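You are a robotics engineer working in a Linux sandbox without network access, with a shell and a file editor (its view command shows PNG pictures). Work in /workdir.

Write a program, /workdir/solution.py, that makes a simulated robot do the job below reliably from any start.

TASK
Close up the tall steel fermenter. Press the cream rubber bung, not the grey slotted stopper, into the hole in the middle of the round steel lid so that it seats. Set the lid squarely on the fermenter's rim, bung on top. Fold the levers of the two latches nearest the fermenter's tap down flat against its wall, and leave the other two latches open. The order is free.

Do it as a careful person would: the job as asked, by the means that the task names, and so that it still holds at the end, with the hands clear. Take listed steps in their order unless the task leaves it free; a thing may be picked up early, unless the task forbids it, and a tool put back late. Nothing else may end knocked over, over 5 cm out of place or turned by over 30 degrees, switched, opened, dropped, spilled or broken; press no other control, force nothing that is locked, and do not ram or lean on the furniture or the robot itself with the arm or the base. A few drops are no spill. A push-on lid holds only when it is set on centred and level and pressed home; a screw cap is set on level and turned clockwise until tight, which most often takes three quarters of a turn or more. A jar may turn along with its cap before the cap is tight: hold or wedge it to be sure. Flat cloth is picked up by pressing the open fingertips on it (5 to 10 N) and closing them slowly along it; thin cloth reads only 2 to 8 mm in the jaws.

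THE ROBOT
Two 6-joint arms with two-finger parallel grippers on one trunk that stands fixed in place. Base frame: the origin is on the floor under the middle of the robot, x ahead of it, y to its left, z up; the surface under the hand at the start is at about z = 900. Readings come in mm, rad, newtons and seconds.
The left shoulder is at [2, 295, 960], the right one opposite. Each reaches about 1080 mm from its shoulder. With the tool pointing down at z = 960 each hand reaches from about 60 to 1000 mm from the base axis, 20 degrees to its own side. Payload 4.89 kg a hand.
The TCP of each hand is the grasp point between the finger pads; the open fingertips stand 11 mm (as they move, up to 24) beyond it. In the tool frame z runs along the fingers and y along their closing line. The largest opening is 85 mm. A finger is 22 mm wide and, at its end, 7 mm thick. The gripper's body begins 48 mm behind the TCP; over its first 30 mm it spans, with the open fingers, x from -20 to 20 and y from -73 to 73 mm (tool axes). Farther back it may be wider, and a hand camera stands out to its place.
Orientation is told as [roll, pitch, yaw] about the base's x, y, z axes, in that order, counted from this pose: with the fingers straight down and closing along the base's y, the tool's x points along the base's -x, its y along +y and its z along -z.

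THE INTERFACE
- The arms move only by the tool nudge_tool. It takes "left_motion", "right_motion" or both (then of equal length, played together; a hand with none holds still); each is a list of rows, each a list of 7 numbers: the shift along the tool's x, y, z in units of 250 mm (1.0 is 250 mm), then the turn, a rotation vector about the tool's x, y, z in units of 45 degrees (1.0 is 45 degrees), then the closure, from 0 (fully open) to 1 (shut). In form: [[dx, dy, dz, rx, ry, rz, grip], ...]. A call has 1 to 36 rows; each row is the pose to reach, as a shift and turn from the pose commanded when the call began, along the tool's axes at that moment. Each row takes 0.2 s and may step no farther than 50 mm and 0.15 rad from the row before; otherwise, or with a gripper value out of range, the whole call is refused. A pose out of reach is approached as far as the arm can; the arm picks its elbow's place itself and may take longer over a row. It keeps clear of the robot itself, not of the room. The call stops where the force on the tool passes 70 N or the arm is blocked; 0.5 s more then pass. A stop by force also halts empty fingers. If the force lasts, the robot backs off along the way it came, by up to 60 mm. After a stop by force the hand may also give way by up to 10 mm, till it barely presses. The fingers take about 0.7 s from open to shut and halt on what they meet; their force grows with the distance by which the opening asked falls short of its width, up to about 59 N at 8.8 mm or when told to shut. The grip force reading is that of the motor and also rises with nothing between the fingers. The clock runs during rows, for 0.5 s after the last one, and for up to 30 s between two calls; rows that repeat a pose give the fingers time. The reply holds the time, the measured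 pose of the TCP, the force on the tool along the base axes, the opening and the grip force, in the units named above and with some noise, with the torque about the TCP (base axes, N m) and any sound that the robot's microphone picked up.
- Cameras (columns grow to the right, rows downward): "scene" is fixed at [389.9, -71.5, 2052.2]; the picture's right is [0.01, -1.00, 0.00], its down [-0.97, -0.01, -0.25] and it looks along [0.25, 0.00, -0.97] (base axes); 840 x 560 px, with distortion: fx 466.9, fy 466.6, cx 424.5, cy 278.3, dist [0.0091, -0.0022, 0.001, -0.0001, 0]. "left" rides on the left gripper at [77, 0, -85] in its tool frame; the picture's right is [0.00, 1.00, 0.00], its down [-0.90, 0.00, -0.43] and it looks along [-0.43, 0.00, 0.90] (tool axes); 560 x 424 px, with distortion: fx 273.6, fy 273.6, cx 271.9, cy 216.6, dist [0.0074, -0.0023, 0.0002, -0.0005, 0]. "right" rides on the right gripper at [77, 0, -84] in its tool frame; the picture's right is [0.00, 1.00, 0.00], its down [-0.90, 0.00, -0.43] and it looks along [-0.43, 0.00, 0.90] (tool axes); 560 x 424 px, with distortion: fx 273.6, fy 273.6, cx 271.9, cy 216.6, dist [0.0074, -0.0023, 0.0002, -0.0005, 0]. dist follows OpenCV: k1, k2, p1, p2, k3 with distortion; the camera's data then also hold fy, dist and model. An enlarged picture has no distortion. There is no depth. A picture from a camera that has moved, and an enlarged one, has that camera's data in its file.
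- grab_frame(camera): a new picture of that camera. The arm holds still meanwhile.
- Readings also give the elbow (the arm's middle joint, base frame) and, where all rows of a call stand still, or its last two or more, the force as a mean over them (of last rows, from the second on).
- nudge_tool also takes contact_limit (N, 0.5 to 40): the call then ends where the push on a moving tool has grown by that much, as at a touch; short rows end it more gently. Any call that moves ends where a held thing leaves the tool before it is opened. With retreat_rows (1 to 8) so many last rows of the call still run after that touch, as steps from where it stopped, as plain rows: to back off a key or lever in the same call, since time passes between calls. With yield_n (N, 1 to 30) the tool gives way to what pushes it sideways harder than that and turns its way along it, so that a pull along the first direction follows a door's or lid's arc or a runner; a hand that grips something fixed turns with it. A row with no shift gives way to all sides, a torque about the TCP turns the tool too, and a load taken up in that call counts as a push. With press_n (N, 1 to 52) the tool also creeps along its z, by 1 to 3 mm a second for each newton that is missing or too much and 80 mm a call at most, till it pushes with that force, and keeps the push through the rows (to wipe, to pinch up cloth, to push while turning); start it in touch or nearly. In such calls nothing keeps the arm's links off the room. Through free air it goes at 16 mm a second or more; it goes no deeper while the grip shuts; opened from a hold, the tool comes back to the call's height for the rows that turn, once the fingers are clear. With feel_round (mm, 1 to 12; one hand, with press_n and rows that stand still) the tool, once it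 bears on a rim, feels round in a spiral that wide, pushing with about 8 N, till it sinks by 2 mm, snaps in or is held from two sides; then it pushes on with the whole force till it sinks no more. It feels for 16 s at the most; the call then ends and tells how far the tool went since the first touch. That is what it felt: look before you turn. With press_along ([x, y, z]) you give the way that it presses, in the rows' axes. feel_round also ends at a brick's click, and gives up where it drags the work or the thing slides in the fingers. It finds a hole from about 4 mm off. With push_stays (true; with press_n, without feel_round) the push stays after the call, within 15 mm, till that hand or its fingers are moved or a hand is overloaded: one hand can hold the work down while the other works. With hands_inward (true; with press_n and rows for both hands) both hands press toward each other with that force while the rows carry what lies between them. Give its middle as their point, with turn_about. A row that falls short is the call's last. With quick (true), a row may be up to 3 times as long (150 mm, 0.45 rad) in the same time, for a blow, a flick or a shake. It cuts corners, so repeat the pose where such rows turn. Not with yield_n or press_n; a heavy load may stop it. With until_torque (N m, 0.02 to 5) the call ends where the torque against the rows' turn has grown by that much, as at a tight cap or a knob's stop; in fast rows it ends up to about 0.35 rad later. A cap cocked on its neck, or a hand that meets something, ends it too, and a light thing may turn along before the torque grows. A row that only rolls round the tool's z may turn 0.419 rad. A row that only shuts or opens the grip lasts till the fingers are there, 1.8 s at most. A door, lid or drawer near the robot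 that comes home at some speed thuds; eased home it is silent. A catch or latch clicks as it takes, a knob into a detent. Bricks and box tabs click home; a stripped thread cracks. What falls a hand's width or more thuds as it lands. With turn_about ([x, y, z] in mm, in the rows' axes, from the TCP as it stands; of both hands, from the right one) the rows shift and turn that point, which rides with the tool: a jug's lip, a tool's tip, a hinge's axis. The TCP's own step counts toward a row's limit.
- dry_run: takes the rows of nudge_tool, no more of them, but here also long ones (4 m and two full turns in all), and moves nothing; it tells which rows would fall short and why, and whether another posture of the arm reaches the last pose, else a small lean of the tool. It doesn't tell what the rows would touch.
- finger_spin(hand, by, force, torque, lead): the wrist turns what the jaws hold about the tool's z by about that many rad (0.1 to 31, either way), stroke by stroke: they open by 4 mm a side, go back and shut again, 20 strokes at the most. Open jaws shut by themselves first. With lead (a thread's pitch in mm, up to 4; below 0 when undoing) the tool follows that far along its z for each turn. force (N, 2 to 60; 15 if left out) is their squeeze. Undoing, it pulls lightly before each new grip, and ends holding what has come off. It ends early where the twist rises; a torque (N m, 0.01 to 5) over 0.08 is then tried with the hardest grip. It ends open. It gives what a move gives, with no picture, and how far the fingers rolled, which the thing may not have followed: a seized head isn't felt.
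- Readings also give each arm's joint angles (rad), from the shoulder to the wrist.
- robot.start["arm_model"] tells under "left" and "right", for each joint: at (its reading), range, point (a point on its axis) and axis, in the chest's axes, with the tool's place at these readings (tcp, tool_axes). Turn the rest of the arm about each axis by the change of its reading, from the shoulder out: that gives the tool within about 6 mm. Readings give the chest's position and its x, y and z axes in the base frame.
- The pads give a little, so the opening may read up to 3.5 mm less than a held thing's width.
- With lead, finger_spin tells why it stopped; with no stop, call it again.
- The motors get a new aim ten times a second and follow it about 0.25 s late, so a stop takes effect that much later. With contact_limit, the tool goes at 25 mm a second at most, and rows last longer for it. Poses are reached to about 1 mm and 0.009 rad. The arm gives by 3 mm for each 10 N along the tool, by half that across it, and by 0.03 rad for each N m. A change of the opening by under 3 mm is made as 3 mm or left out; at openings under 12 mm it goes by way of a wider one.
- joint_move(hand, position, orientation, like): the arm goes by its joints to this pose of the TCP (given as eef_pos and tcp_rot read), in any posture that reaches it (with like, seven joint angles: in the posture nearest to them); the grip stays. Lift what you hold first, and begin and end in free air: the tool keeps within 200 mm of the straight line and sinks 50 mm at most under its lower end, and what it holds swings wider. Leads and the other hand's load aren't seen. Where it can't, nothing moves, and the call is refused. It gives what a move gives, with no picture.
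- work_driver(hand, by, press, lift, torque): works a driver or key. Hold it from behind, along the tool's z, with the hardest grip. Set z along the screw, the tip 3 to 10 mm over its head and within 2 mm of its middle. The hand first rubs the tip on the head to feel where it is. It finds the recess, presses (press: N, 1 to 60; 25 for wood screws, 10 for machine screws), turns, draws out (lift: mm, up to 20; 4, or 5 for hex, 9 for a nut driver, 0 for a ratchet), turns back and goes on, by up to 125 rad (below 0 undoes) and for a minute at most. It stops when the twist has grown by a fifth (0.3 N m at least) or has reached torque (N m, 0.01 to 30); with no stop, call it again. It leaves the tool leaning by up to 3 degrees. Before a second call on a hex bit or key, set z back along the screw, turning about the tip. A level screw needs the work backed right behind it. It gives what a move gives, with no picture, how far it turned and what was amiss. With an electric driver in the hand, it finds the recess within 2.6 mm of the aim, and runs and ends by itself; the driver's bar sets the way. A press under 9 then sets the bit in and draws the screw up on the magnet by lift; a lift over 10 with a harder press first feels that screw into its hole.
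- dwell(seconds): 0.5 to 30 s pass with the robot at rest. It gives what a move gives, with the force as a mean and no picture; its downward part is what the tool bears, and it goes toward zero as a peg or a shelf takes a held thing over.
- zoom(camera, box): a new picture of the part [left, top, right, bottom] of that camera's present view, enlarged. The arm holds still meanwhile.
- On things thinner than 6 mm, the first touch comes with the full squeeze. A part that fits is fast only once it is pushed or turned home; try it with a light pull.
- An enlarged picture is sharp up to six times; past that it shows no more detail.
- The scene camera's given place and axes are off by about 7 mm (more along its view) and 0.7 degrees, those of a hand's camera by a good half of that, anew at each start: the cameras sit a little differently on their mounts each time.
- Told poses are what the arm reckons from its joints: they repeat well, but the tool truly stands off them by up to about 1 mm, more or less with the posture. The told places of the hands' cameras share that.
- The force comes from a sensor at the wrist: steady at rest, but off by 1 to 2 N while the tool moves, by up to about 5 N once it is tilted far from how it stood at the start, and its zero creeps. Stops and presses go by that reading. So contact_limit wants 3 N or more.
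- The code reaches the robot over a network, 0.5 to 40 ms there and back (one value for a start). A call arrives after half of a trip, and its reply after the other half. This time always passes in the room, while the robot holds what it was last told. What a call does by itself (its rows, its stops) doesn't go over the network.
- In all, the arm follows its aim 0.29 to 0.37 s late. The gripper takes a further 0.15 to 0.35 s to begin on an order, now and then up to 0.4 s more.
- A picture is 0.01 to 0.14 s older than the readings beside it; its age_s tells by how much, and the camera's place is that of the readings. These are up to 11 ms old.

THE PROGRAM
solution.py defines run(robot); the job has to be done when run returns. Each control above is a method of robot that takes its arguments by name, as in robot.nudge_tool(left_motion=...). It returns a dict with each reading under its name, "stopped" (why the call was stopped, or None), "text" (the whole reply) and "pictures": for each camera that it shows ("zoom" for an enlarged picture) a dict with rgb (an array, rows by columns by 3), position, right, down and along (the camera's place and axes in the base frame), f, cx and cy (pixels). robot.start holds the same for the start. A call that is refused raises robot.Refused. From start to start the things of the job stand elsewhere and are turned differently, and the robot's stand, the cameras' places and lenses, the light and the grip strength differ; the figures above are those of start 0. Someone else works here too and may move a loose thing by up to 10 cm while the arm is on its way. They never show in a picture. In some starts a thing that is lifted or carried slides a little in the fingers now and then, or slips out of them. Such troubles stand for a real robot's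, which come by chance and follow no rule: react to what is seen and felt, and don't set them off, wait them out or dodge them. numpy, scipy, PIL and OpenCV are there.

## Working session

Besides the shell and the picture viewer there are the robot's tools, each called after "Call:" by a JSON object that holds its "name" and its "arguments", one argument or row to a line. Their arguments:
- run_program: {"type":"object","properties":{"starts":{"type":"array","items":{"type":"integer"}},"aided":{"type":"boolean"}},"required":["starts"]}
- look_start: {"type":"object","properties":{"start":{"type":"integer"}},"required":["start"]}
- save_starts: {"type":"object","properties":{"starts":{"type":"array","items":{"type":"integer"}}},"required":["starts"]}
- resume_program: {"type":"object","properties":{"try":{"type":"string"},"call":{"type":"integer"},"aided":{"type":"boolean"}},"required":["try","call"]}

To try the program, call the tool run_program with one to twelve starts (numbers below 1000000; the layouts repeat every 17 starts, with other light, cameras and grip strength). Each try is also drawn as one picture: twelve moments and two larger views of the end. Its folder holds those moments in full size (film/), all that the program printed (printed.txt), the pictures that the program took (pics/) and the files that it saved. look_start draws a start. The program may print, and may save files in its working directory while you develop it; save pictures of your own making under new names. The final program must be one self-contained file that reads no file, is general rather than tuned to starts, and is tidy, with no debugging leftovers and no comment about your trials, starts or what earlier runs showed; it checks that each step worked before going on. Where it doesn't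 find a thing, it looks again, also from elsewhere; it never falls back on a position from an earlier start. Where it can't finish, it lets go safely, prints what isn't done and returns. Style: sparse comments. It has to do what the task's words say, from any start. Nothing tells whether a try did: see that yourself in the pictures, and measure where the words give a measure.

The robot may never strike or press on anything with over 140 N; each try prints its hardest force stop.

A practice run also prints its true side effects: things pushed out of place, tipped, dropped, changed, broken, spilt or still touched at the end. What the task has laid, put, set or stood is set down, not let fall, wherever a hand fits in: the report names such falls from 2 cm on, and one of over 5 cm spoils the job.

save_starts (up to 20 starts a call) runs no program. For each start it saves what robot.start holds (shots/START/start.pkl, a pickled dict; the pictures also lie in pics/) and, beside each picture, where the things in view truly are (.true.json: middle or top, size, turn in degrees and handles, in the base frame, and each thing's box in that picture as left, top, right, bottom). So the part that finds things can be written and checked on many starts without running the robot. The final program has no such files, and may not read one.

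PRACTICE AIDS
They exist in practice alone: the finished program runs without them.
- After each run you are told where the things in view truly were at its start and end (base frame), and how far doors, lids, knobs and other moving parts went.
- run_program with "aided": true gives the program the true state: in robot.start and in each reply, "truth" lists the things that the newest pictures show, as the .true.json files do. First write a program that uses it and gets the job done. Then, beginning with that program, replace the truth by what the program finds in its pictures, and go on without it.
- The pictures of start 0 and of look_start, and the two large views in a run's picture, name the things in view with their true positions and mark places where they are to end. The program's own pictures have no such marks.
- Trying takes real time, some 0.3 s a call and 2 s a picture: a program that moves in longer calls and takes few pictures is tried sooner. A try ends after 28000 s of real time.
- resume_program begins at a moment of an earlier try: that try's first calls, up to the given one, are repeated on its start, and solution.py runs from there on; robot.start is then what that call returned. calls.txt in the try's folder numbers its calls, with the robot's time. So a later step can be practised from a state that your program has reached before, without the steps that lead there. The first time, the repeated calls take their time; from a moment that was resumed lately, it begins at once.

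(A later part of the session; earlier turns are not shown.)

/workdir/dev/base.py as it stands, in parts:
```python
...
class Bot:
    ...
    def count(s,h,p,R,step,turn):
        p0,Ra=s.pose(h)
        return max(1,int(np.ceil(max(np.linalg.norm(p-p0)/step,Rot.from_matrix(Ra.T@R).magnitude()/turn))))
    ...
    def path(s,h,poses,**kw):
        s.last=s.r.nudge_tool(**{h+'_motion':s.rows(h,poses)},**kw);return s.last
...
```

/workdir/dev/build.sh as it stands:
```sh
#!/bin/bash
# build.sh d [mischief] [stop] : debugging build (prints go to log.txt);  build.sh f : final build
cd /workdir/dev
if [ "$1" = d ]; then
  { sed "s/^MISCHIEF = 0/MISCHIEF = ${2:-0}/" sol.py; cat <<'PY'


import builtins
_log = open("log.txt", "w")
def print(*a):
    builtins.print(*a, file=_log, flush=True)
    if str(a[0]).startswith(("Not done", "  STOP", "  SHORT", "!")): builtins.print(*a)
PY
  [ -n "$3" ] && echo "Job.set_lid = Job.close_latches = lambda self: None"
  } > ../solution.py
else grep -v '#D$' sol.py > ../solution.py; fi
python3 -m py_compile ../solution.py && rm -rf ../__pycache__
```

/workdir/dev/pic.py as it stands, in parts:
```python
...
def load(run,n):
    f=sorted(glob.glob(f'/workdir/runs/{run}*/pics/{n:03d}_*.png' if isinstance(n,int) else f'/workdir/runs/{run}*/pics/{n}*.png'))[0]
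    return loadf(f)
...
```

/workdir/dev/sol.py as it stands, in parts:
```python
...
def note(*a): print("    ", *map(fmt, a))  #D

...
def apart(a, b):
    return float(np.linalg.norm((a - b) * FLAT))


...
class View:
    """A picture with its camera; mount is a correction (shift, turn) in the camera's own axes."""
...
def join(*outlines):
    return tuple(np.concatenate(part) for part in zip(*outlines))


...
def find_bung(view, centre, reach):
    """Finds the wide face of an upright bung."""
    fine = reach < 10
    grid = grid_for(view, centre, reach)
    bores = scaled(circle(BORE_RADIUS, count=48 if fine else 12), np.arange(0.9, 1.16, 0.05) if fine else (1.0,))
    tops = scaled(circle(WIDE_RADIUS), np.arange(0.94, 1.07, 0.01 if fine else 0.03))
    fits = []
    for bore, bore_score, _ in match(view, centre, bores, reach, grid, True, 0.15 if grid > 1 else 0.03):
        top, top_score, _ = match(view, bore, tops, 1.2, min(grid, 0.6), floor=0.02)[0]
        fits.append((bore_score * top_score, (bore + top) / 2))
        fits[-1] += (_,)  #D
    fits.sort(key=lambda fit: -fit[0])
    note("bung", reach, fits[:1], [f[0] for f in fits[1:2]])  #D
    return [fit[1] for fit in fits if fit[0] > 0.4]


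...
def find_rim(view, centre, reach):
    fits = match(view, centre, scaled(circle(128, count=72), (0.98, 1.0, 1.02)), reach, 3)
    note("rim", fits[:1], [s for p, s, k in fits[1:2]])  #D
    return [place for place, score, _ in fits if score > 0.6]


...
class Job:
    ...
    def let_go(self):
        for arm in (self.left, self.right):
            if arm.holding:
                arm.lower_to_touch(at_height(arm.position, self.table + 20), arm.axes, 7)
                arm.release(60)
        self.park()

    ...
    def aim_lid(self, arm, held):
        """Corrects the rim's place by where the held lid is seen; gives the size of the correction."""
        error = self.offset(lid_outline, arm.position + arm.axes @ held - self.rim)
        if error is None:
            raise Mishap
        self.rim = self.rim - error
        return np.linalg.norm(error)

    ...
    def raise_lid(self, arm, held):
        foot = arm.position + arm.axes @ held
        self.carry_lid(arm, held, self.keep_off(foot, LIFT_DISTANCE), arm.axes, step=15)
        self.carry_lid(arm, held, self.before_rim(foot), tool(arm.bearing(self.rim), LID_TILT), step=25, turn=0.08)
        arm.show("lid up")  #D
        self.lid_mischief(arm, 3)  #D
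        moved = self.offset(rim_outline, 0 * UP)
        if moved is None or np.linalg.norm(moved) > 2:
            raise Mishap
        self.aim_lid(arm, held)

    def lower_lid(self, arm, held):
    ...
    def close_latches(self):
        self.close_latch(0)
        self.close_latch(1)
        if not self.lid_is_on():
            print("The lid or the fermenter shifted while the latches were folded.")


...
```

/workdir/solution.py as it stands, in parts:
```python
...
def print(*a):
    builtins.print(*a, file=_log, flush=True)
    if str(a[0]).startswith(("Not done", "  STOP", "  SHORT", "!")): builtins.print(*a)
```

```bash
cd /workdir/dev; cp sol.py sol_020.py
python3 - <<'E'
s=open('sol.py').read()
def rep(a,b):
    global s
    assert s.count(a)==1,(a,s.count(a))
    s=s.replace(a,b)
rep("if fit[0] > 0.4]","if fit[0] > 0.52]")
rep("""    note("rim", fits[:1], [s for p, s, k in fits[1:2]])  #D
    return [place for place, score, _ in fits if score > 0.6]""","""    note("rim", fits[:1], [s for p, s, k in fits[1:2]])  #D
    return [place for place, score, _ in fits if score > 0.66]""")
rep("""            self.aim_lid(arm, held)
            if not arm.holding or apart(arm.position + arm.axes @ held, self.rim) < 2:""","""            if arm.holding:
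                self.aim_lid(arm, held)
            if not arm.holding or apart(arm.position + arm.axes @ held, self.rim) < 2:""")
rep("""print("The lid or the fermenter shifted while the latches were folded.")""","""print("Not done: the lid is no longer seen where it was set on the rim.")""")
rep("""        fits[-1] += (_,)  #D
""","")
rep("""    return [fit[1] for fit in fits if fit[0] > 0.52]""","""    return [place for score, place in fits if score > 0.52]""")
open('sol.py','w').write(s)
E
./build.sh f; cd ..; wc -l solution.py; awk 'length>120{print FILENAME": "FNR": "length}' solution.py; grep -n -E 'note\(|show\(|MISCH|mischief|truth|#D|log\b' solution.py
python3 - <<'E'
import ast,re
src=open('/workdir/solution.py').read()
t=ast.parse(src)
names=set()
for n in ast.walk(t):
    if isinstance(n,(ast.FunctionDef,ast.ClassDef)): names.add(n.name)
    if isinstance(n,ast.Assign):
        for x in n.targets:
            for y in ast.walk(x):
                if isinstance(y,ast.Name): names.add(y.id)
                if isinstance(y,ast.Attribute): names.add(y.attr)
    if isinstance(n,(ast.Import,ast.ImportFrom)):
        for a in n.names: names.add(a.asname or a.name)
for n in sorted(names):
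    if len(re.findall(r'\b'+n+r'\b',src))<2: print('unused',n)
print([i+1 for i,l in enumerate(src.split('\n')) if l.rstrip()!=l])
print(re.findall(r'\n{4,}',src))
E
grep -n -B3 -E '^(class|def) ' solution.py | grep -A0 -E '^[0-9]+-.+' | head -5; sed -n 1,32p solution.py
```

```text
989 solution.py
103:        """The picture's log brightness, blurred by about so many pixels."""
106:            self.blurred[blur] = cv2.GaussianBlur(np.log(np.float32(self.pic["rgb"]).mean(-1) + 25), (0, 0), blur)
unused run
[]
[]
30-               (20, 0, (30, -95, 140)), (55, 0, (0, 0, 140)), (0, 40, (90, 0, 140))]
--
34-    """The job cannot go on."""
--
38-    """A try at placing the lid has to be begun again."""
"""Closes the fermenter: seats the bung in the lid, sets the lid on the rim, folds the two latches by the tap."""
from functools import lru_cache

import cv2
import numpy as np
from scipy.optimize import least_squares, minimize
from scipy.spatial.transform import Rotation as Rot

UP = np.array([0.0, 0.0, 1.0])
FLAT = np.array([1.0, 1.0, 0.0])

# Sizes of the things, in mm.
BENCH = np.array([650.0, 0.0, 900.0])
BUNG_HEIGHT, WIDE_RADIUS, NARROW_RADIUS, BORE_RADIUS = 25.0, 17.7, 15.3, 4.2
LID_HEIGHT, LID_RADIUS, LID_OVERLAP = 31.0, 135.3, 6.0
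HOLE_HEIGHT, HOLE_RADIUS, RESTING_HEIGHT, SEATED_HEIGHT = 29.2, 16.5, 43.8, 42.6
RIM_HEIGHT, PIVOT_RADIUS, PIVOT_DEPTH = 317.0, 136.5, 34.0

# Openings of the jaws, and places in the tool frame.
READY, LIGHT_GRIP = 60.0, 31.0
BUNG_IN_HAND = np.array([0.0, 0.0, 12.0])
SHUT_TIP = np.array([0.0, 0.0, 24.0])
UPPER_CORNER = np.array([-11.0, 0.0, 24.0])
LOWER_CORNER = np.array([6.0, 0.0, 18.0])
LID_TILT, LATCH_TILT = 50.0, 45.0
LIFT_DISTANCE, LID_CLEARANCE = 360.0, 42.0

# Views that fix a hand camera's mount: turn, tilt and the mark's place in the tool frame.
MOUNT_VIEWS = [(0, 0, (0, 0, 280)), (-55, 0, (0, 0, 140)), (-20, 0, (30, 95, 140)),
               (20, 0, (30, -95, 140)), (55, 0, (0, 0, 140)), (0, 40, (90, 0, 140))]
```

Call:
{"name": "run_program", "arguments": {
  "starts": [200,201,202,203,204,205]
}}

```text
start 200: the program ran to its end; ended at 202 s after 162 calls; force stops 0; side effects: none; picture: runs/021_start200/film.png
truly, at the start (base frame, mm): fermenter lid middle [453.0, -108.0, 915.0], turned -4.0 degrees; fermenter rim top [867.0, -13.0, 1217.0], turned -90.0 degrees; front right lid latch middle [779.0, -141.0, 1188.0], turned to 100.0 degrees (shut 0.0, open 100.0); front left lid latch middle [739.0, 75.0, 1188.0], turned to 100.0 degrees (shut 0.0, open 100.0); front left latch bail middle [731.0, 81.0, 1227.0], turned to -118.0 degrees (shut 0.0, open -118.0); front right latch bail middle [773.0, -149.0, 1227.0], turned to -118.0 degrees (shut 0.0, open -118.0)
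truly, at the end (base frame, mm): fermenter lid middle [866.0, -13.0, 1227.0], turned -35.0 degrees; fermenter rim top [867.0, -13.0, 1217.0], turned -90.0 degrees; front right lid latch middle [788.0, -127.0, 1164.0], turned to 0.0 degrees (shut 0.0, open 100.0); front left lid latch middle [753.0, 65.0, 1164.0], turned to 0.1 degrees (shut 0.0, open 100.0)
truly, parts that move: front right lid latch turns from 0 (shut) to 100 (open) degrees: 100 at the start, 0 to 100 on the way, 0 at the end; front left lid latch turns from 0 (shut) to 100 (open) degrees: 100 at the start, 0.1 to 100 on the way, 0.1 at the end; front left latch bail turns from 0 (shut) to -118 (open) degrees: -118 at the start, -118 to -0.1 on the way, -0.1 at the end; front right latch bail turns from 0 (shut) to -118 (open) degrees: -118 at the start, -118 to -0 on the way, -0 at the end; fermenter valve lever turns from 0 (shut) to 90 (open) degrees: 0 at the start, 0 to 0 on the way, 0 at the end; pump carton lid turns from 0 (shut) to 160 (open) degrees: -0 at the start, -0 to -0 on the way, -0 at the end; back right latch bail turns from 0 (shut) to -118 (open) degrees: -118 at the start, -118 to -117.6 on the way, -117.6 at the end; back left latch bail turns from 0 (shut) to -118 (open) degrees: -118 at the start, -118 to -117.6 on the way, -117.6 at the end

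start 201: the program ran to its end; ended at 197 s after 162 calls; force stops 0; side effects: none; picture: runs/021_start201/film.png
truly, at the start (base frame, mm): fermenter lid middle [455.0, -31.0, 915.0], turned -3.0 degrees; fermenter rim top [867.0, -13.0, 1217.0], turned -90.0 degrees; front right lid latch middle [779.0, -141.0, 1188.0], turned to 100.0 degrees (shut 0.0, open 100.0); front left lid latch middle [739.0, 75.0, 1188.0], turned to 100.0 degrees (shut 0.0, open 100.0); front left latch bail middle [731.0, 81.0, 1227.0], turned to -118.0 degrees (shut 0.0, open -118.0); front right latch bail middle [773.0, -149.0, 1227.0], turned to -118.0 degrees (shut 0.0, open -118.0)
truly, at the end (base frame, mm): fermenter lid middle [867.0, -14.0, 1227.0], turned -41.0 degrees; fermenter rim top [867.0, -13.0, 1217.0], turned -90.0 degrees; front right lid latch middle [788.0, -127.0, 1164.0], turned to 0.0 degrees (shut 0.0, open 100.0); front left lid latch middle [753.0, 65.0, 1164.0], turned to 0.1 degrees (shut 0.0, open 100.0)
truly, parts that move: front right lid latch turns from 0 (shut) to 100 (open) degrees: 100 at the start, 0 to 100 on the way, 0 at the end; front left lid latch turns from 0 (shut) to 100 (open) degrees: 100 at the start, 0.1 to 100 on the way, 0.1 at the end; front left latch bail turns from 0 (shut) to -118 (open) degrees: -118 at the start, -118 to -0.1 on the way, -0.1 at the end; front right latch bail turns from 0 (shut) to -118 (open) degrees: -118 at the start, -118 to -0 on the way, -0 at the end; fermenter valve lever turns from 0 (shut) to 90 (open) degrees: 0 at the start, 0 to 0 on the way, -0 at the end; back left lid latch turns from 0 (shut) to 100 (open) degrees: 100 at the start, 99.7 to 100 on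 the way, 99.7 at the end; back left latch bail turns from 0 (shut) to -118 (open) degrees: -118 at the start, -118 to -117.7 on the way, -117.7 at the end; back right latch bail turns from 0 (shut) to -118 (open) degrees: -118 at the start, -118 to -117.7 on the way, -117.7 at the end

start 202: the program ran to its end; ended at 538 s after 283 calls; force stops 0; side effects: none; picture: runs/021_start202/film.png
truly, at the start (base frame, mm): fermenter lid middle [502.0, -80.0, 915.0], turned 82.0 degrees; fermenter rim top [917.0, 37.0, 1217.0], turned -90.0 degrees; front right lid latch middle [829.0, -91.0, 1188.0], turned to 100.0 degrees (shut 0.0, open 100.0); front left lid latch middle [789.0, 125.0, 1188.0], turned to 100.0 degrees (shut 0.0, open 100.0); front left latch bail middle [781.0, 131.0, 1227.0], turned to -118.0 degrees (shut 0.0, open -118.0)
truly, at the end (base frame, mm): fermenter lid middle [502.0, -80.0, 915.0], turned 82.0 degrees; fermenter rim top [917.0, 37.0, 1217.0], turned -90.0 degrees; front right lid latch middle [829.0, -91.0, 1188.0], turned to 100.0 degrees (shut 0.0, open 100.0); front left lid latch middle [789.0, 125.0, 1188.0], turned to 100.0 degrees (shut 0.0, open 100.0)
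truly, parts that move: front right lid latch turns from 0 (shut) to 100 (open) degrees: 100 at the start, 100 to 100 on the way, 100 at the end; front left lid latch turns from 0 (shut) to 100 (open) degrees: 100 at the start, 100 to 100 on the way, 100 at the end; front left latch bail turns from 0 (shut) to -118 (open) degrees: -118 at the start, -118 to -118 on the way, -118 at the end; front right latch bail turns from 0 (shut) to -118 (open) degrees: -118 at the start, -118 to -118 on the way, -118 at the end; fermenter valve lever turns from 0 (shut) to 90 (open) degrees: 0 at the start, 0 to 0 on the way, 0 at the end; back left lid latch turns from 0 (shut) to 100 (open) degrees: 100 at the start, 100 to 100 on the way, 100 at the end; back left latch bail turns from 0 (shut) to -118 (open) degrees: -118 at the start, -118 to -118 on the way, -118 at the end
Not done: seating the bung, setting the lid on, folding the latches (the bung was lost).

start 203: the program ran to its end; ended at 181 s after 143 calls; force stops 0; side effects: none; picture: runs/021_start203/film.png
truly, at the start (base frame, mm): fermenter lid middle [452.0, 28.0, 915.0], turned 10.0 degrees; fermenter rim top [867.0, 37.0, 1217.0], turned -90.0 degrees; front right lid latch middle [779.0, -91.0, 1188.0], turned to 100.0 degrees (shut 0.0, open 100.0); front left lid latch middle [739.0, 125.0, 1188.0], turned to 100.0 degrees (shut 0.0, open 100.0); front right latch bail middle [773.0, -99.0, 1227.0], turned to -118.0 degrees (shut 0.0, open -118.0); front left latch bail middle [731.0, 131.0, 1227.0], turned to -118.0 degrees (shut 0.0, open -118.0)
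truly, at the end (base frame, mm): fermenter lid middle [867.0, 37.0, 1227.0], turned 50.0 degrees; fermenter rim top [867.0, 37.0, 1217.0], turned -90.0 degrees; front right lid latch middle [788.0, -77.0, 1164.0], turned to 0.0 degrees (shut 0.0, open 100.0); front left lid latch middle [753.0, 116.0, 1164.0], turned to 0.1 degrees (shut 0.0, open 100.0)
truly, parts that move: front right lid latch turns from 0 (shut) to 100 (open) degrees: 100 at the start, 0 to 100 on the way, 0 at the end; front left lid latch turns from 0 (shut) to 100 (open) degrees: 100 at the start, 0.1 to 100 on the way, 0.1 at the end; front right latch bail turns from 0 (shut) to -118 (open) degrees: -118 at the start, -118 to -0 on the way, -0 at the end; front left latch bail turns from 0 (shut) to -118 (open) degrees: -118 at the start, -118 to -0.1 on the way, -0.1 at the end; fermenter valve lever turns from 0 (shut) to 90 (open) degrees: 0 at the start, 0 to 0 on the way, 0 at the end; back left latch bail turns from 0 (shut) to -118 (open) degrees: -118 at the start, -118 to -117.6 on the way, -117.6 at the end; back right latch bail turns from 0 (shut) to -118 (open) degrees: -118 at the start, -118 to -117.6 on the way, -117.6 at the end; back left lid latch turns from 0 (shut) to 100 (open) degrees: 100 at the start, 99.7 to 100 on the way, 99.7 at the end

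start 204: the program ran to its end; ended at 197 s after 161 calls; force stops 0; side effects: none; picture: runs/021_start204/film.png
truly, at the start (base frame, mm): fermenter lid middle [474.0, -51.0, 915.0], turned -90.0 degrees; fermenter rim top [867.0, -63.0, 1217.0], turned -90.0 degrees; front right lid latch middle [779.0, -191.0, 1188.0], turned to 100.0 degrees (shut 0.0, open 100.0); front left lid latch middle [739.0, 25.0, 1188.0], turned to 100.0 degrees (shut 0.0, open 100.0); front left latch bail middle [731.0, 31.0, 1227.0], turned to -118.0 degrees (shut 0.0, open -118.0); drilled bung middle [500.0, 130.0, 912.0], turned -90.0 degrees
truly, at the end (base frame, mm): fermenter lid middle [867.0, -63.0, 1227.0], turned -129.0 degrees; fermenter rim top [867.0, -63.0, 1217.0], turned -90.0 degrees; front right lid latch middle [788.0, -177.0, 1164.0], turned to 0.0 degrees (shut 0.0, open 100.0); front left lid latch middle [753.0, 15.0, 1164.0], turned to 0.1 degrees (shut 0.0, open 100.0)
truly, parts that move: front right lid latch turns from 0 (shut) to 100 (open) degrees: 100 at the start, 0 to 100 on the way, 0 at the end; front left lid latch turns from 0 (shut) to 100 (open) degrees: 100 at the start, 0.1 to 100 on the way, 0.1 at the end; front left latch bail turns from 0 (shut) to -118 (open) degrees: -118 at the start, -118 to -0.1 on the way, -0.1 at the end; fermenter valve lever turns from 0 (shut) to 90 (open) degrees: 0 at the start, 0 to 0 on the way, -0 at the end; front right latch bail turns from 0 (shut) to -118 (open) degrees: -118 at the start, -118 to -0 on the way, -0 at the end; back left lid latch turns from 0 (shut) to 100 (open) degrees: 100 at the start, 99.7 to 100 on the way, 99.7 at the end; back left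 latch bail turns from 0 (shut) to -118 (open) degrees: -118 at the start, -118 to -117.7 on the way, -117.7 at the end; back right latch bail turns from 0 (shut) to -118 (open) degrees: -118 at the start, -118 to -117.7 on the way, -117.7 at the end

start 205: the program ran to its end; ended at 199 s after 161 calls; force stops 0; side effects: none; picture: runs/021_start205/film.png
truly, at the start (base frame, mm): fermenter lid middle [421.0, -137.0, 915.0], turned 2.0 degrees; fermenter rim top [817.0, -63.0, 1217.0], turned -90.0 degrees; front right lid latch middle [729.0, -191.0, 1188.0], turned to 100.0 degrees (shut 0.0, open 100.0); front left lid latch middle [689.0, 25.0, 1188.0], turned to 100.0 degrees (shut 0.0, open 100.0); front left latch bail middle [681.0, 31.0, 1227.0], turned to -118.0 degrees (shut 0.0, open -118.0); front right latch bail middle [723.0, -199.0, 1227.0], turned to -118.0 degrees (shut 0.0, open -118.0); drilled bung middle [450.0, 130.0, 912.0], turned -90.0 degrees
truly, at the end (base frame, mm): fermenter lid middle [818.0, -63.0, 1227.0], turned -34.0 degrees; fermenter rim top [816.0, -60.0, 1217.0], turned -88.0 degrees; front right lid latch middle [741.0, -176.0, 1164.0], turned to 0.0 degrees (shut 0.0, open 100.0); front left lid latch middle [701.0, 15.0, 1164.0], turned to 0.1 degrees (shut 0.0, open 100.0)
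truly, parts that move: front right lid latch turns from 0 (shut) to 100 (open) degrees: 100 at the start, 0 to 100 on the way, 0 at the end; front left lid latch turns from 0 (shut) to 100 (open) degrees: 100 at the start, 0.1 to 100 on the way, 0.1 at the end; front left latch bail turns from 0 (shut) to -118 (open) degrees: -118 at the start, -118 to -0.1 on the way, -0.1 at the end; front right latch bail turns from 0 (shut) to -118 (open) degrees: -118 at the start, -118 to -0 on the way, -0 at the end; fermenter valve lever turns from 0 (shut) to 90 (open) degrees: 0 at the start, 0 to 0 on the way, 0 at the end; back left lid latch turns from 0 (shut) to 100 (open) degrees: 100 at the start, 99.1 to 100 on the way, 99.1 at the end; pump carton lid turns from 0 (shut) to 160 (open) degrees: -0 at the start, -0 to -0 on the way, -0 at the end; back right latch bail turns from 0 (shut) to -118 (open) degrees: -118 at the start, -118 to -117.2 on the way, -117.2 at the end
```

View /workdir/runs/021_start202/film.png

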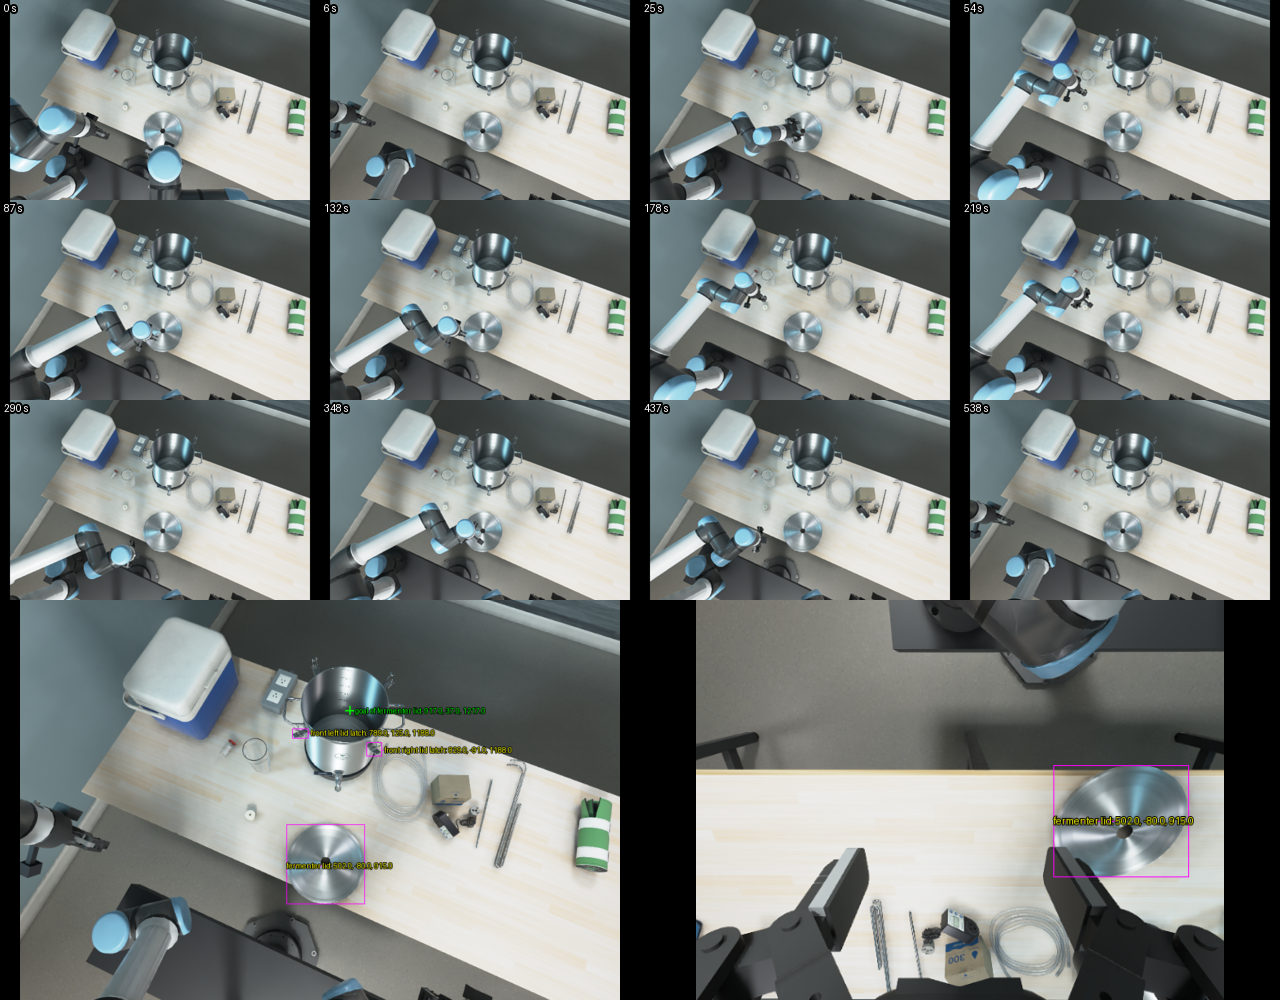

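View /workdir/runs/021_start205/film.png

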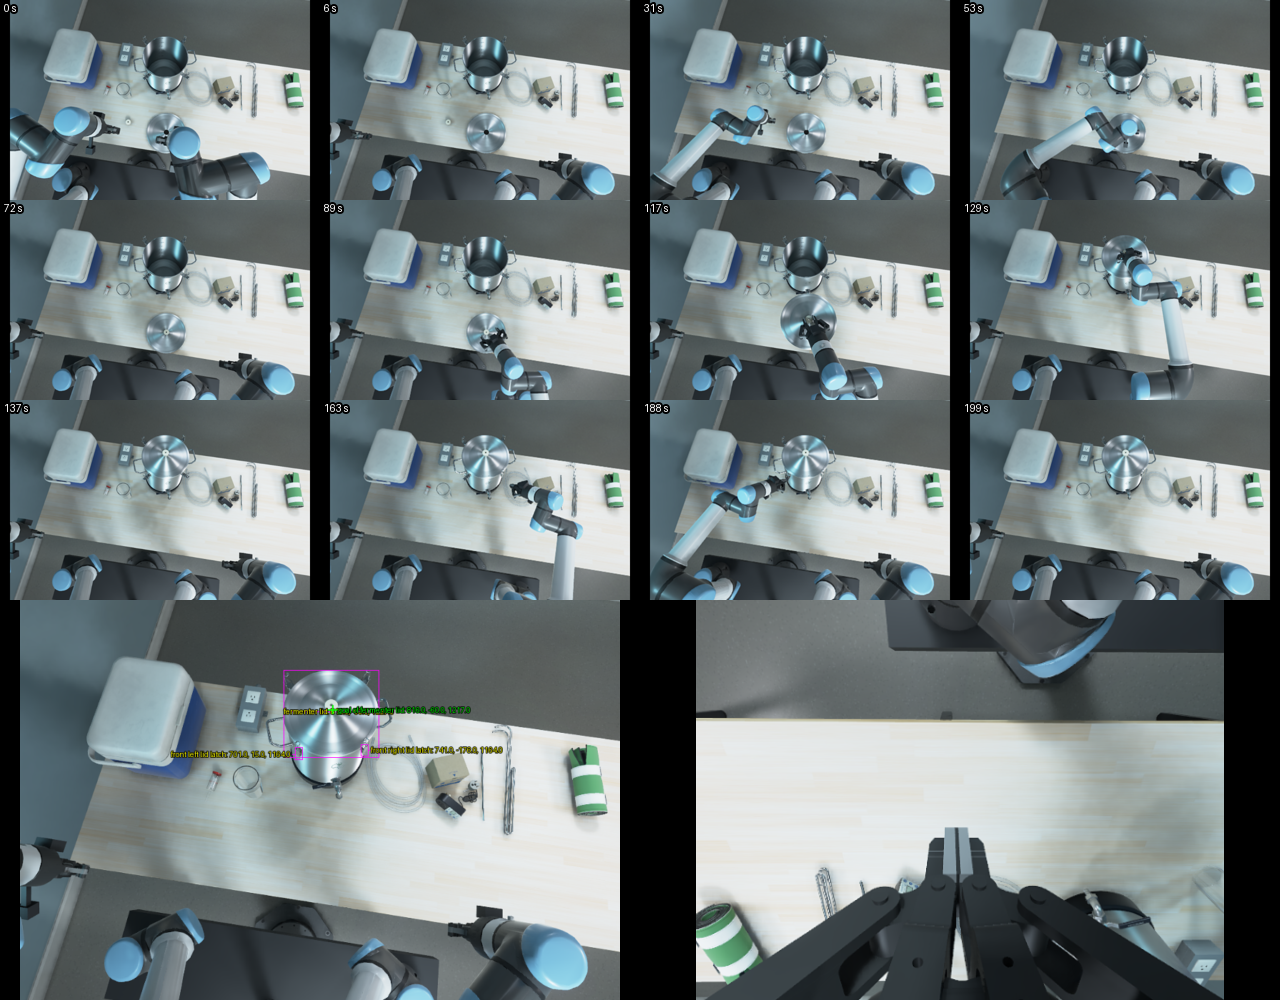

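```bash
cd /workdir/runs/021_start202; ls; ls pics | wc -l; head -70 calls.txt | cut -c1-200; cat ../021_start205/printed.txt
```

```text
calls.txt
film
film.png
pics
printed.txt
solution.py
364
1 2.5 s nudge_tool
2 5.2 s nudge_tool
3 5.2 s grab_frame
4 5.3 s grab_frame
5 5.5 s grab_frame
6 5.8 s grab_frame
7 5.8 s zoom
8 9.7 s nudge_tool
9 9.7 s grab_frame
10 9.8 s zoom
11 12.7 s nudge_tool
12 12.7 s grab_frame
13 12.8 s zoom
14 15.1 s nudge_tool
15 15.1 s grab_frame
16 15.2 s zoom
17 17.5 s nudge_tool
18 17.5 s grab_frame
19 17.6 s zoom
20 19.9 s nudge_tool
21 19.9 s grab_frame
22 20.0 s zoom
23 23.1 s nudge_tool
24 23.1 s grab_frame
25 23.2 s zoom
26 25.0 s nudge_tool
27 27.9 s nudge_tool
28 27.9 s grab_frame
29 28.0 s zoom
30 29.3 s nudge_tool
31 30.6 s nudge_tool
32 32.0 s nudge_tool
33 32.1 s grab_frame
34 32.1 s zoom
35 35.4 s nudge_tool
36 35.4 s grab_frame
37 35.4 s zoom
38 40.9 s nudge_tool
39 40.9 s grab_frame
40 40.9 s zoom
41 44.2 s nudge_tool
42 44.2 s grab_frame
43 44.3 s zoom
44 54.3 s nudge_tool
45 57.4 s nudge_tool
46 57.4 s grab_frame
47 57.4 s zoom
48 63.5 s nudge_tool
49 63.5 s grab_frame
50 63.5 s zoom
51 66.9 s nudge_tool
52 66.9 s grab_frame
53 66.9 s zoom
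54 72.4 s nudge_tool
55 72.4 s grab_frame
56 72.4 s zoom
57 75.7 s nudge_tool
58 75.7 s grab_frame
59 75.8 s zoom
60 87.1 s nudge_tool
61 87.1 s grab_frame
62 87.2 s zoom
63 90.5 s nudge_tool
64 90.5 s grab_frame
65 90.5 s zoom
66 96.0 s nudge_tool
67 96.0 s grab_frame
68 96.0 s zoom
69 99.3 s nudge_tool
70 99.3 s grab_frame
```

```bash
cd /workdir/runs/021_start202; ls pics | grep png | head -50 | tr '\n' ' '; cat /workdir/dev/mont.py; cat /workdir/dev/pic.py
```

```text
000_left.png 000_right.png 000_scene.png 004_scene.png 005_scene.png 006_scene.png 007_scene.png 008_zoom.png 010_left.png 011_zoom.png 014_left.png 015_zoom.png 017_left.png 018_zoom.png 020_left.png 021_zoom.png 024_left.png 025_zoom.png 027_left.png 028_zoom.png 032_left.png 033_zoom.png 038_left.png 039_zoom.png 041_left.png 042_zoom.png 045_left.png 046_zoom.png 048_left.png 049_zoom.png 053_scene.png 054_zoom.png 057_left.png 058_zoom.png 060_left.png 061_zoom.png 064_left.png 065_zoom.png 067_left.png 068_zoom.png 071_left.png 072_zoom.png 074_left.png 075_zoom.png 078_left.png 079_zoom.png 081_left.png 082_zoom.png 085_left.png 086_zoom.png import sys,glob,numpy as np
from PIL import Image,ImageDraw
def mont(files,out,cols=3,flip=False,size=(560,424)):
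    W,H=size;rows=(len(files)+cols-1)//cols
    M=Image.new('RGB',(W*cols,H*rows))
    for i,f in enumerate(files):
        im=Image.open(f).convert('RGB')
        if flip and 'scene' not in f: im=im.rotate(180)
        im.thumbnail((W,H));ImageDraw.Draw(im).text((4,4),'/'.join(f.split('/')[-3::2]),fill=(255,255,0))
        M.paste(im,(W*(i%cols),H*(i//cols)))
    M.save(out)
if __name__=='__main__':
    run,out,cols,flip=sys.argv[1:5]
    fs=[]
    for n in sys.argv[5:]: fs+=sorted(glob.glob(f'/workdir/runs/{run}*/pics/{n.zfill(3) if n.isdigit() else n}*.png'))
    mont(fs,f'/workdir/v/{out}.png',int(cols),flip=='1')
import json,glob,numpy as np,cv2
from PIL import Image
def load(run,n):
    f=sorted(glob.glob(f'/workdir/runs/{run}*/pics/{n:03d}_*.png' if isinstance(n,int) else f'/workdir/runs/{run}*/pics/{n}*.png'))[0]
    return loadf(f)
def loadf(f):
    p=json.load(open(f[:-4]+'.json'))
    for k in('position','right','down','along','dist'):
        if k in p:p[k]=np.array(p[k],float)
    p['rgb']=np.array(Image.open(f).convert('RGB'));return p
def project(pic,P):
    d=np.asarray(P,float)-pic['position']
    z=d@pic['along']
    return np.stack([pic['cx']+pic['f']*(d@pic['right'])/z,pic['cy']+pic.get('fy',pic['f'])*(d@pic['down'])/z],-1)
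def plane(pic,o,a,b,ra,rb,k,grid=10):
    A,B=np.meshgrid(np.arange(ra[0],ra[1],1/k),np.arange(rb[1],rb[0],-1/k))
    uv=project(pic,np.array(o)+A[...,None]*np.array(a)+B[...,None]*np.array(b)).astype(np.float32)
    im=cv2.remap(pic['rgb'],uv[...,0],uv[...,1],cv2.INTER_CUBIC)
    if grid:
        o=im.copy()
        for x in range(int(np.ceil(ra[0]/grid))*grid,int(ra[1]),grid):
            X=int((x-ra[0])*k);cv2.line(o,(X,0),(X,9999),(255,255,0),1);cv2.putText(im,str(x),(X+2,10),0,.35,(255,0,0))
        for y in range(int(np.ceil(rb[0]/grid))*grid,int(rb[1]),grid):
            Y=int((rb[1]-y)*k);cv2.line(o,(0,Y),(9999,Y),(255,255,0),1);cv2.putText(im,str(y),(2,Y-2),0,.35,(255,0,0))
        im=cv2.addWeighted(im,.75,o,.25,0)
    return im
def save(im,n): Image.fromarray(im).save(f'/workdir/v/{n}.png')
```

```bash
cd /workdir/dev; python3 mont.py 021_start202 m1 3 0 8 32 33 38 39 41 42 46 49
```

```text
(no output)
```

View /workdir/v/m1.png

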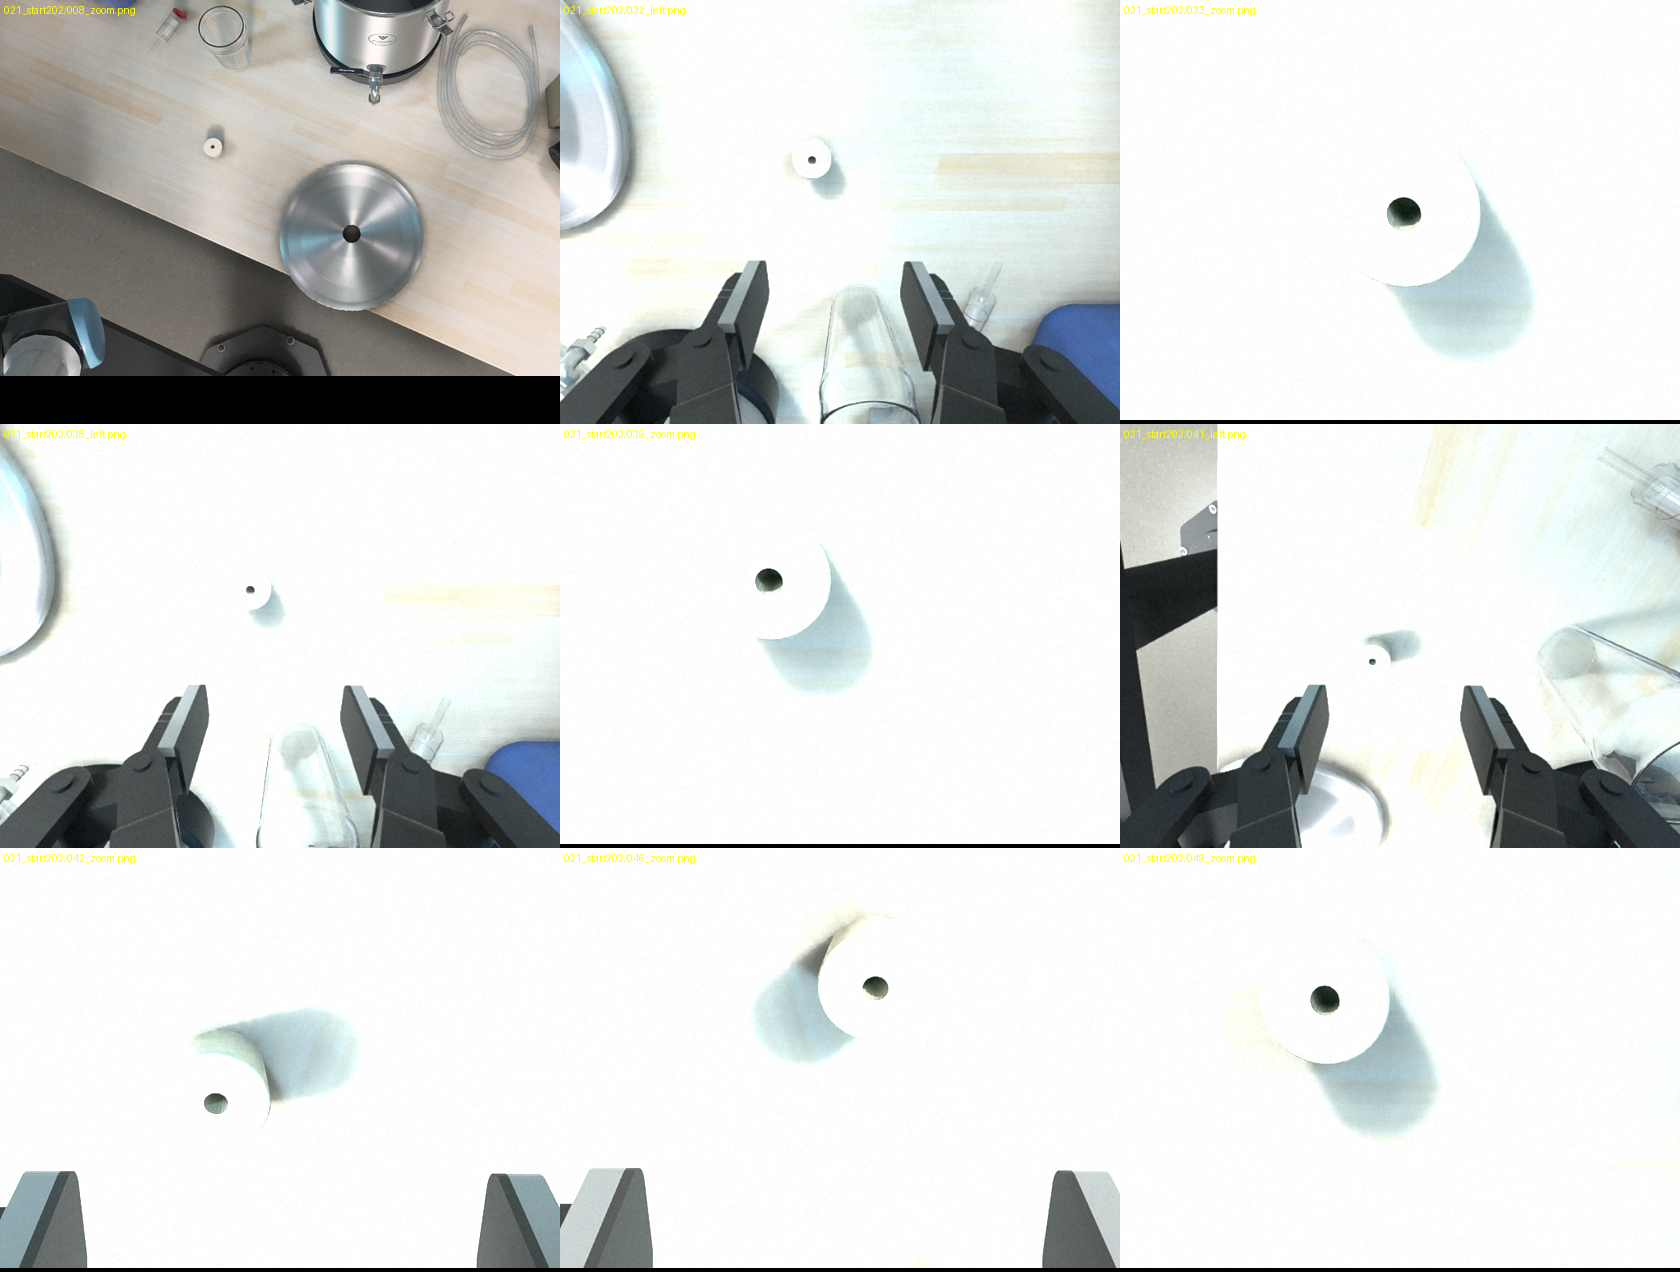

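```bash
cd /workdir/dev; cat > t202.py <<'E'
import numpy as np, pic, sol
from sol import *
for n in (32,33,38,39,42,46,49):
    p=pic.load('021_start202',n); v=View(p)
    rgb=p['rgb']; print(n,'clipped',(rgb.min(-1)>=250).mean().round(2), rgb[50:60,250:260].reshape(-1,3).mean(0), rgb[50:60,250:260].std())
    r=find_bung(v,np.array([555.,225,925]),130)
    if r: find_bung(v,r[0],4)
E
python3 t202.py; ls /workdir/shots | tr '\n' ' '
```

```text
32 clipped 0.31 [254.2 254.1 254.2] 1.299140741669919
     bung 130 ((0.759 [550.6 230.5 925. ])) (0.243)
     bung 4 ((0.759 [550.6 230.5 925. ])) ()
33 clipped 0.93 [254.5 254.6 254.5] 0.8884193204162599
     bung 130 ((0.372 [551.3 231.1 925. ])) (0.0507)
38 clipped 0.64 [254.3 254.1 254.2] 1.2905640455070626
     bung 130 ((0.355 [551.4 230.8 925. ])) (0.227)
39 clipped 0.95 [254.  254.1 254. ] 1.289181480199312
     bung 130 ((0.345 [551.1 230.5 925. ])) (0.0548)
42 clipped 0.88 [254.3 254.4 254.4] 0.9640827534789509
     bung 130 ((0.363 [551.4 226.9 925. ])) (0.0802)
46 clipped 0.88 [254.1 254.2 254. ] 1.2357813542676372
     bung 130 ((0.34 [548.3 232.2 925. ])) (0.0795)
49 clipped 0.91 [254.1 253.9 253.7] 1.2958866548515044
     bung 130 ((0.445 [550.6 230.7 925. ])) (0.0608)
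0 1 10 11 12 13 14 15 16 2 3 4 5 6 7 8 9 
```

Call:
{"name": "save_starts", "arguments": {
  "starts": [300,301,302,303,304,305,306,307,308,309,310,311,312,313,314,315,316,317,318,319]
}}

```text
shots/300: start.pkl, pics/000_scene.true.json, pics/000_right.true.json, pics/000_left.true.json
shots/301: start.pkl, pics/000_scene.true.json, pics/000_right.true.json, pics/000_left.true.json
shots/302: start.pkl, pics/000_scene.true.json, pics/000_right.true.json, pics/000_left.true.json
shots/303: start.pkl, pics/000_scene.true.json, pics/000_right.true.json, pics/000_left.true.json
shots/304: start.pkl, pics/000_scene.true.json, pics/000_right.true.json, pics/000_left.true.json
shots/305: start.pkl, pics/000_scene.true.json, pics/000_right.true.json, pics/000_left.true.json
shots/306: start.pkl, pics/000_scene.true.json, pics/000_right.true.json, pics/000_left.true.json
shots/307: start.pkl, pics/000_scene.true.json, pics/000_right.true.json, pics/000_left.true.json
shots/308: start.pkl, pics/000_scene.true.json, pics/000_right.true.json, pics/000_left.true.json
shots/309: start.pkl, pics/000_scene.true.json, pics/000_right.true.json, pics/000_left.true.json
shots/310: start.pkl, pics/000_scene.true.json, pics/000_right.true.json, pics/000_left.true.json
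shots/311: start.pkl, pics/000_scene.true.json, pics/000_right.true.json, pics/000_left.true.json
shots/312: start.pkl, pics/000_scene.true.json, pics/000_right.true.json, pics/000_left.true.json
shots/313: start.pkl, pics/000_scene.true.json, pics/000_right.true.json, pics/000_left.true.json
shots/314: start.pkl, pics/000_scene.true.json, pics/000_right.true.json, pics/000_left.true.json
shots/315: start.pkl, pics/000_scene.true.json, pics/000_right.true.json, pics/000_left.true.json
shots/316: start.pkl, pics/000_scene.true.json, pics/000_right.true.json, pics/000_left.true.json
shots/317: start.pkl, pics/000_scene.true.json, pics/000_right.true.json, pics/000_left.true.json
shots/318: start.pkl, pics/000_scene.true.json, pics/000_right.true.json, pics/000_left.true.json
shots/319: start.pkl, pics/000_scene.true.json, pics/000_right.true.json, pics/000_left.true.json
```

Call:
{"name": "save_starts", "arguments": {
  "starts": [320,321,322,323,324,325,326,327,328,329,330,331,332,333,334,335,336,337,338,339]
}}

```text
shots/320: start.pkl, pics/000_scene.true.json, pics/000_right.true.json, pics/000_left.true.json
shots/321: start.pkl, pics/000_scene.true.json, pics/000_right.true.json, pics/000_left.true.json
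shots/322: start.pkl, pics/000_scene.true.json, pics/000_right.true.json, pics/000_left.true.json
shots/323: start.pkl, pics/000_scene.true.json, pics/000_right.true.json, pics/000_left.true.json
shots/324: start.pkl, pics/000_scene.true.json, pics/000_right.true.json, pics/000_left.true.json
shots/325: start.pkl, pics/000_scene.true.json, pics/000_right.true.json, pics/000_left.true.json
shots/326: start.pkl, pics/000_scene.true.json, pics/000_right.true.json, pics/000_left.true.json
shots/327: start.pkl, pics/000_scene.true.json, pics/000_right.true.json, pics/000_left.true.json
shots/328: start.pkl, pics/000_scene.true.json, pics/000_right.true.json, pics/000_left.true.json
shots/329: start.pkl, pics/000_scene.true.json, pics/000_right.true.json, pics/000_left.true.json
shots/330: start.pkl, pics/000_scene.true.json, pics/000_right.true.json, pics/000_left.true.json
shots/331: start.pkl, pics/000_scene.true.json, pics/000_right.true.json, pics/000_left.true.json
shots/332: start.pkl, pics/000_scene.true.json, pics/000_right.true.json, pics/000_left.true.json
shots/333: start.pkl, pics/000_scene.true.json, pics/000_right.true.json, pics/000_left.true.json
shots/334: start.pkl, pics/000_scene.true.json, pics/000_right.true.json, pics/000_left.true.json
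shots/335: start.pkl, pics/000_scene.true.json, pics/000_right.true.json, pics/000_left.true.json
shots/336: start.pkl, pics/000_scene.true.json, pics/000_right.true.json, pics/000_left.true.json
shots/337: start.pkl, pics/000_scene.true.json, pics/000_right.true.json, pics/000_left.true.json
shots/338: start.pkl, pics/000_scene.true.json, pics/000_right.true.json, pics/000_left.true.json
shots/339: start.pkl, pics/000_scene.true.json, pics/000_right.true.json, pics/000_left.true.json
```

```bash
cd /workdir/dev; cat > expo.py <<'E'
import glob,numpy as np,cv2,os
from PIL import Image
rows=[]
ds=sorted(glob.glob('/workdir/shots/*'))+['/workdir/runs/021_start202']
for d in ds:
    r=[os.path.basename(d)]
    for c in('scene','left','right'):
        im=np.array(Image.open(f'{d}/pics/000_{c}.png').convert('RGB')).astype(np.float32)
        g=im.mean(-1)
        noise=np.median(np.abs(g-cv2.GaussianBlur(g,(0,0),1.5)))*1.48
        r+=[np.percentile(g,90),g.mean(),noise]
    rows.append(r)
rows.sort(key=lambda r:-max(r[4],r[7]))
for r in rows: print(r[0][-8:].ljust(8),' | '.join('%3.0f %3.0f %.1f'%tuple(r[1+3*i:4+3*i]) for i in range(3)))
E
python3 expo.py
```

```text
start202 225 137 1.7 | 255 169 2.1 | 226 142 1.2
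325      240 137 1.0 | 178  97 1.9 | 254 132 1.5
334      216 141 1.1 | 249 164 1.8 | 222 141 1.5
9        249 141 1.7 | 191 115 2.4 | 245 152 2.6
308      240 135 1.9 | 219 130 1.5 | 243 145 1.1
338      208 122 1.7 | 207 115 2.1 | 242 143 1.3
307      221 110 1.4 | 185 110 1.3 | 240 136 1.6
13       224 144 1.2 | 195 122 1.5 | 237 156 1.4
14       251 144 1.5 | 212 130 1.6 | 236 144 2.3
336      208 110 1.6 | 176 102 1.7 | 235 136 1.4
302      211 129 2.3 | 221 141 2.0 | 235 147 1.2
317      220 129 2.2 | 229 145 2.1 | 234 146 2.2
6        216 122 2.4 | 232 145 1.2 | 234 142 1.6
327      211 138 1.2 | 210 131 1.2 | 233 152 1.3
321      220 136 2.4 | 226 126 1.4 | 231 137 1.7
324      248 140 1.8 | 231 152 1.4 | 225 132 1.4
332      192  94 2.3 | 177  98 1.6 | 231 129 1.6
335      208 113 1.0 | 187 110 2.3 | 228 131 1.0
301      216 140 1.1 | 227 142 1.6 | 217 136 1.2
323      222 127 1.3 | 195 118 1.5 | 226 139 1.2
2        224 137 2.0 | 180 102 1.5 | 225 130 1.2
1        222 120 2.0 | 180 110 1.3 | 225 132 2.5
300      207 130 1.2 | 206 132 2.1 | 224 137 1.3
312      242 139 1.2 | 218 143 1.4 | 222 141 1.5
304      227 120 1.6 | 176  99 1.5 | 221 120 1.0
319      219 128 1.1 | 220 139 1.9 | 219 143 1.7
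320      214 128 2.2 | 194 118 1.2 | 220 127 1.8
330      194 111 1.5 | 178  97 1.7 | 219 122 1.6
11       222 119 2.1 | 152  91 1.4 | 218 128 1.4
10       222 144 1.8 | 218 138 1.3 | 211 134 1.2
337      215 119 1.6 | 199 126 1.6 | 217 131 2.2
16       218 124 1.6 | 214 126 2.4 | 212 131 2.1
326      212 118 1.4 | 197 121 2.3 | 214 128 1.6
12       192 105 1.2 | 212 125 2.1 | 213 117 1.6
331      197 123 1.3 | 190 117 2.1 | 213 121 2.2
303      218 117 1.7 | 187 106 2.4 | 211 123 2.3
7        227 127 1.4 | 210 125 1.2 | 211 121 1.9
309      196 111 1.9 | 176 107 1.5 | 208 132 1.9
5        208 119 1.1 | 199 117 1.1 | 206 121 1.3
306      225 129 2.4 | 169 102 2.1 | 206 120 1.2
318      245 149 2.1 | 200 117 1.4 | 205 123 1.9
4        209 113 1.5 | 205 118 1.2 | 205 121 0.9
8        213 134 2.4 | 167 101 1.7 | 205 122 1.1
305      209 124 2.0 | 204 115 1.3 | 196 115 2.0
322      199 122 1.8 | 190 110 2.1 | 203 121 1.1
0        224 119 1.5 | 195 119 2.5 | 203 119 1.2
311      214 118 2.3 | 196 113 2.0 | 200 119 1.3
313      222 116 1.3 | 199 119 1.4 | 190 113 2.2
3        223 122 2.0 | 191 111 1.8 | 198 113 2.1
315      196 111 1.6 | 193 122 1.4 | 192 118 2.4
310      199 106 1.2 | 156  92 1.5 | 193 119 1.6
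314      201 118 1.1 | 185 110 1.4 | 192 116 1.6
316      165 104 1.1 | 170 104 1.4 | 191 116 2.2
333      224 122 1.9 | 191 120 1.7 | 154  94 1.8
15       202 117 2.2 | 187 104 1.2 | 187 113 1.1
339      208 115 2.1 | 187 114 2.3 | 179 102 2.1
328      206 112 1.3 | 168 102 1.4 | 176 102 1.9
329      185 102 1.2 | 168 105 2.4 | 174 100 1.2
```

```bash
cd /workdir/dev; ./build.sh d
```

```text
(no output)
```

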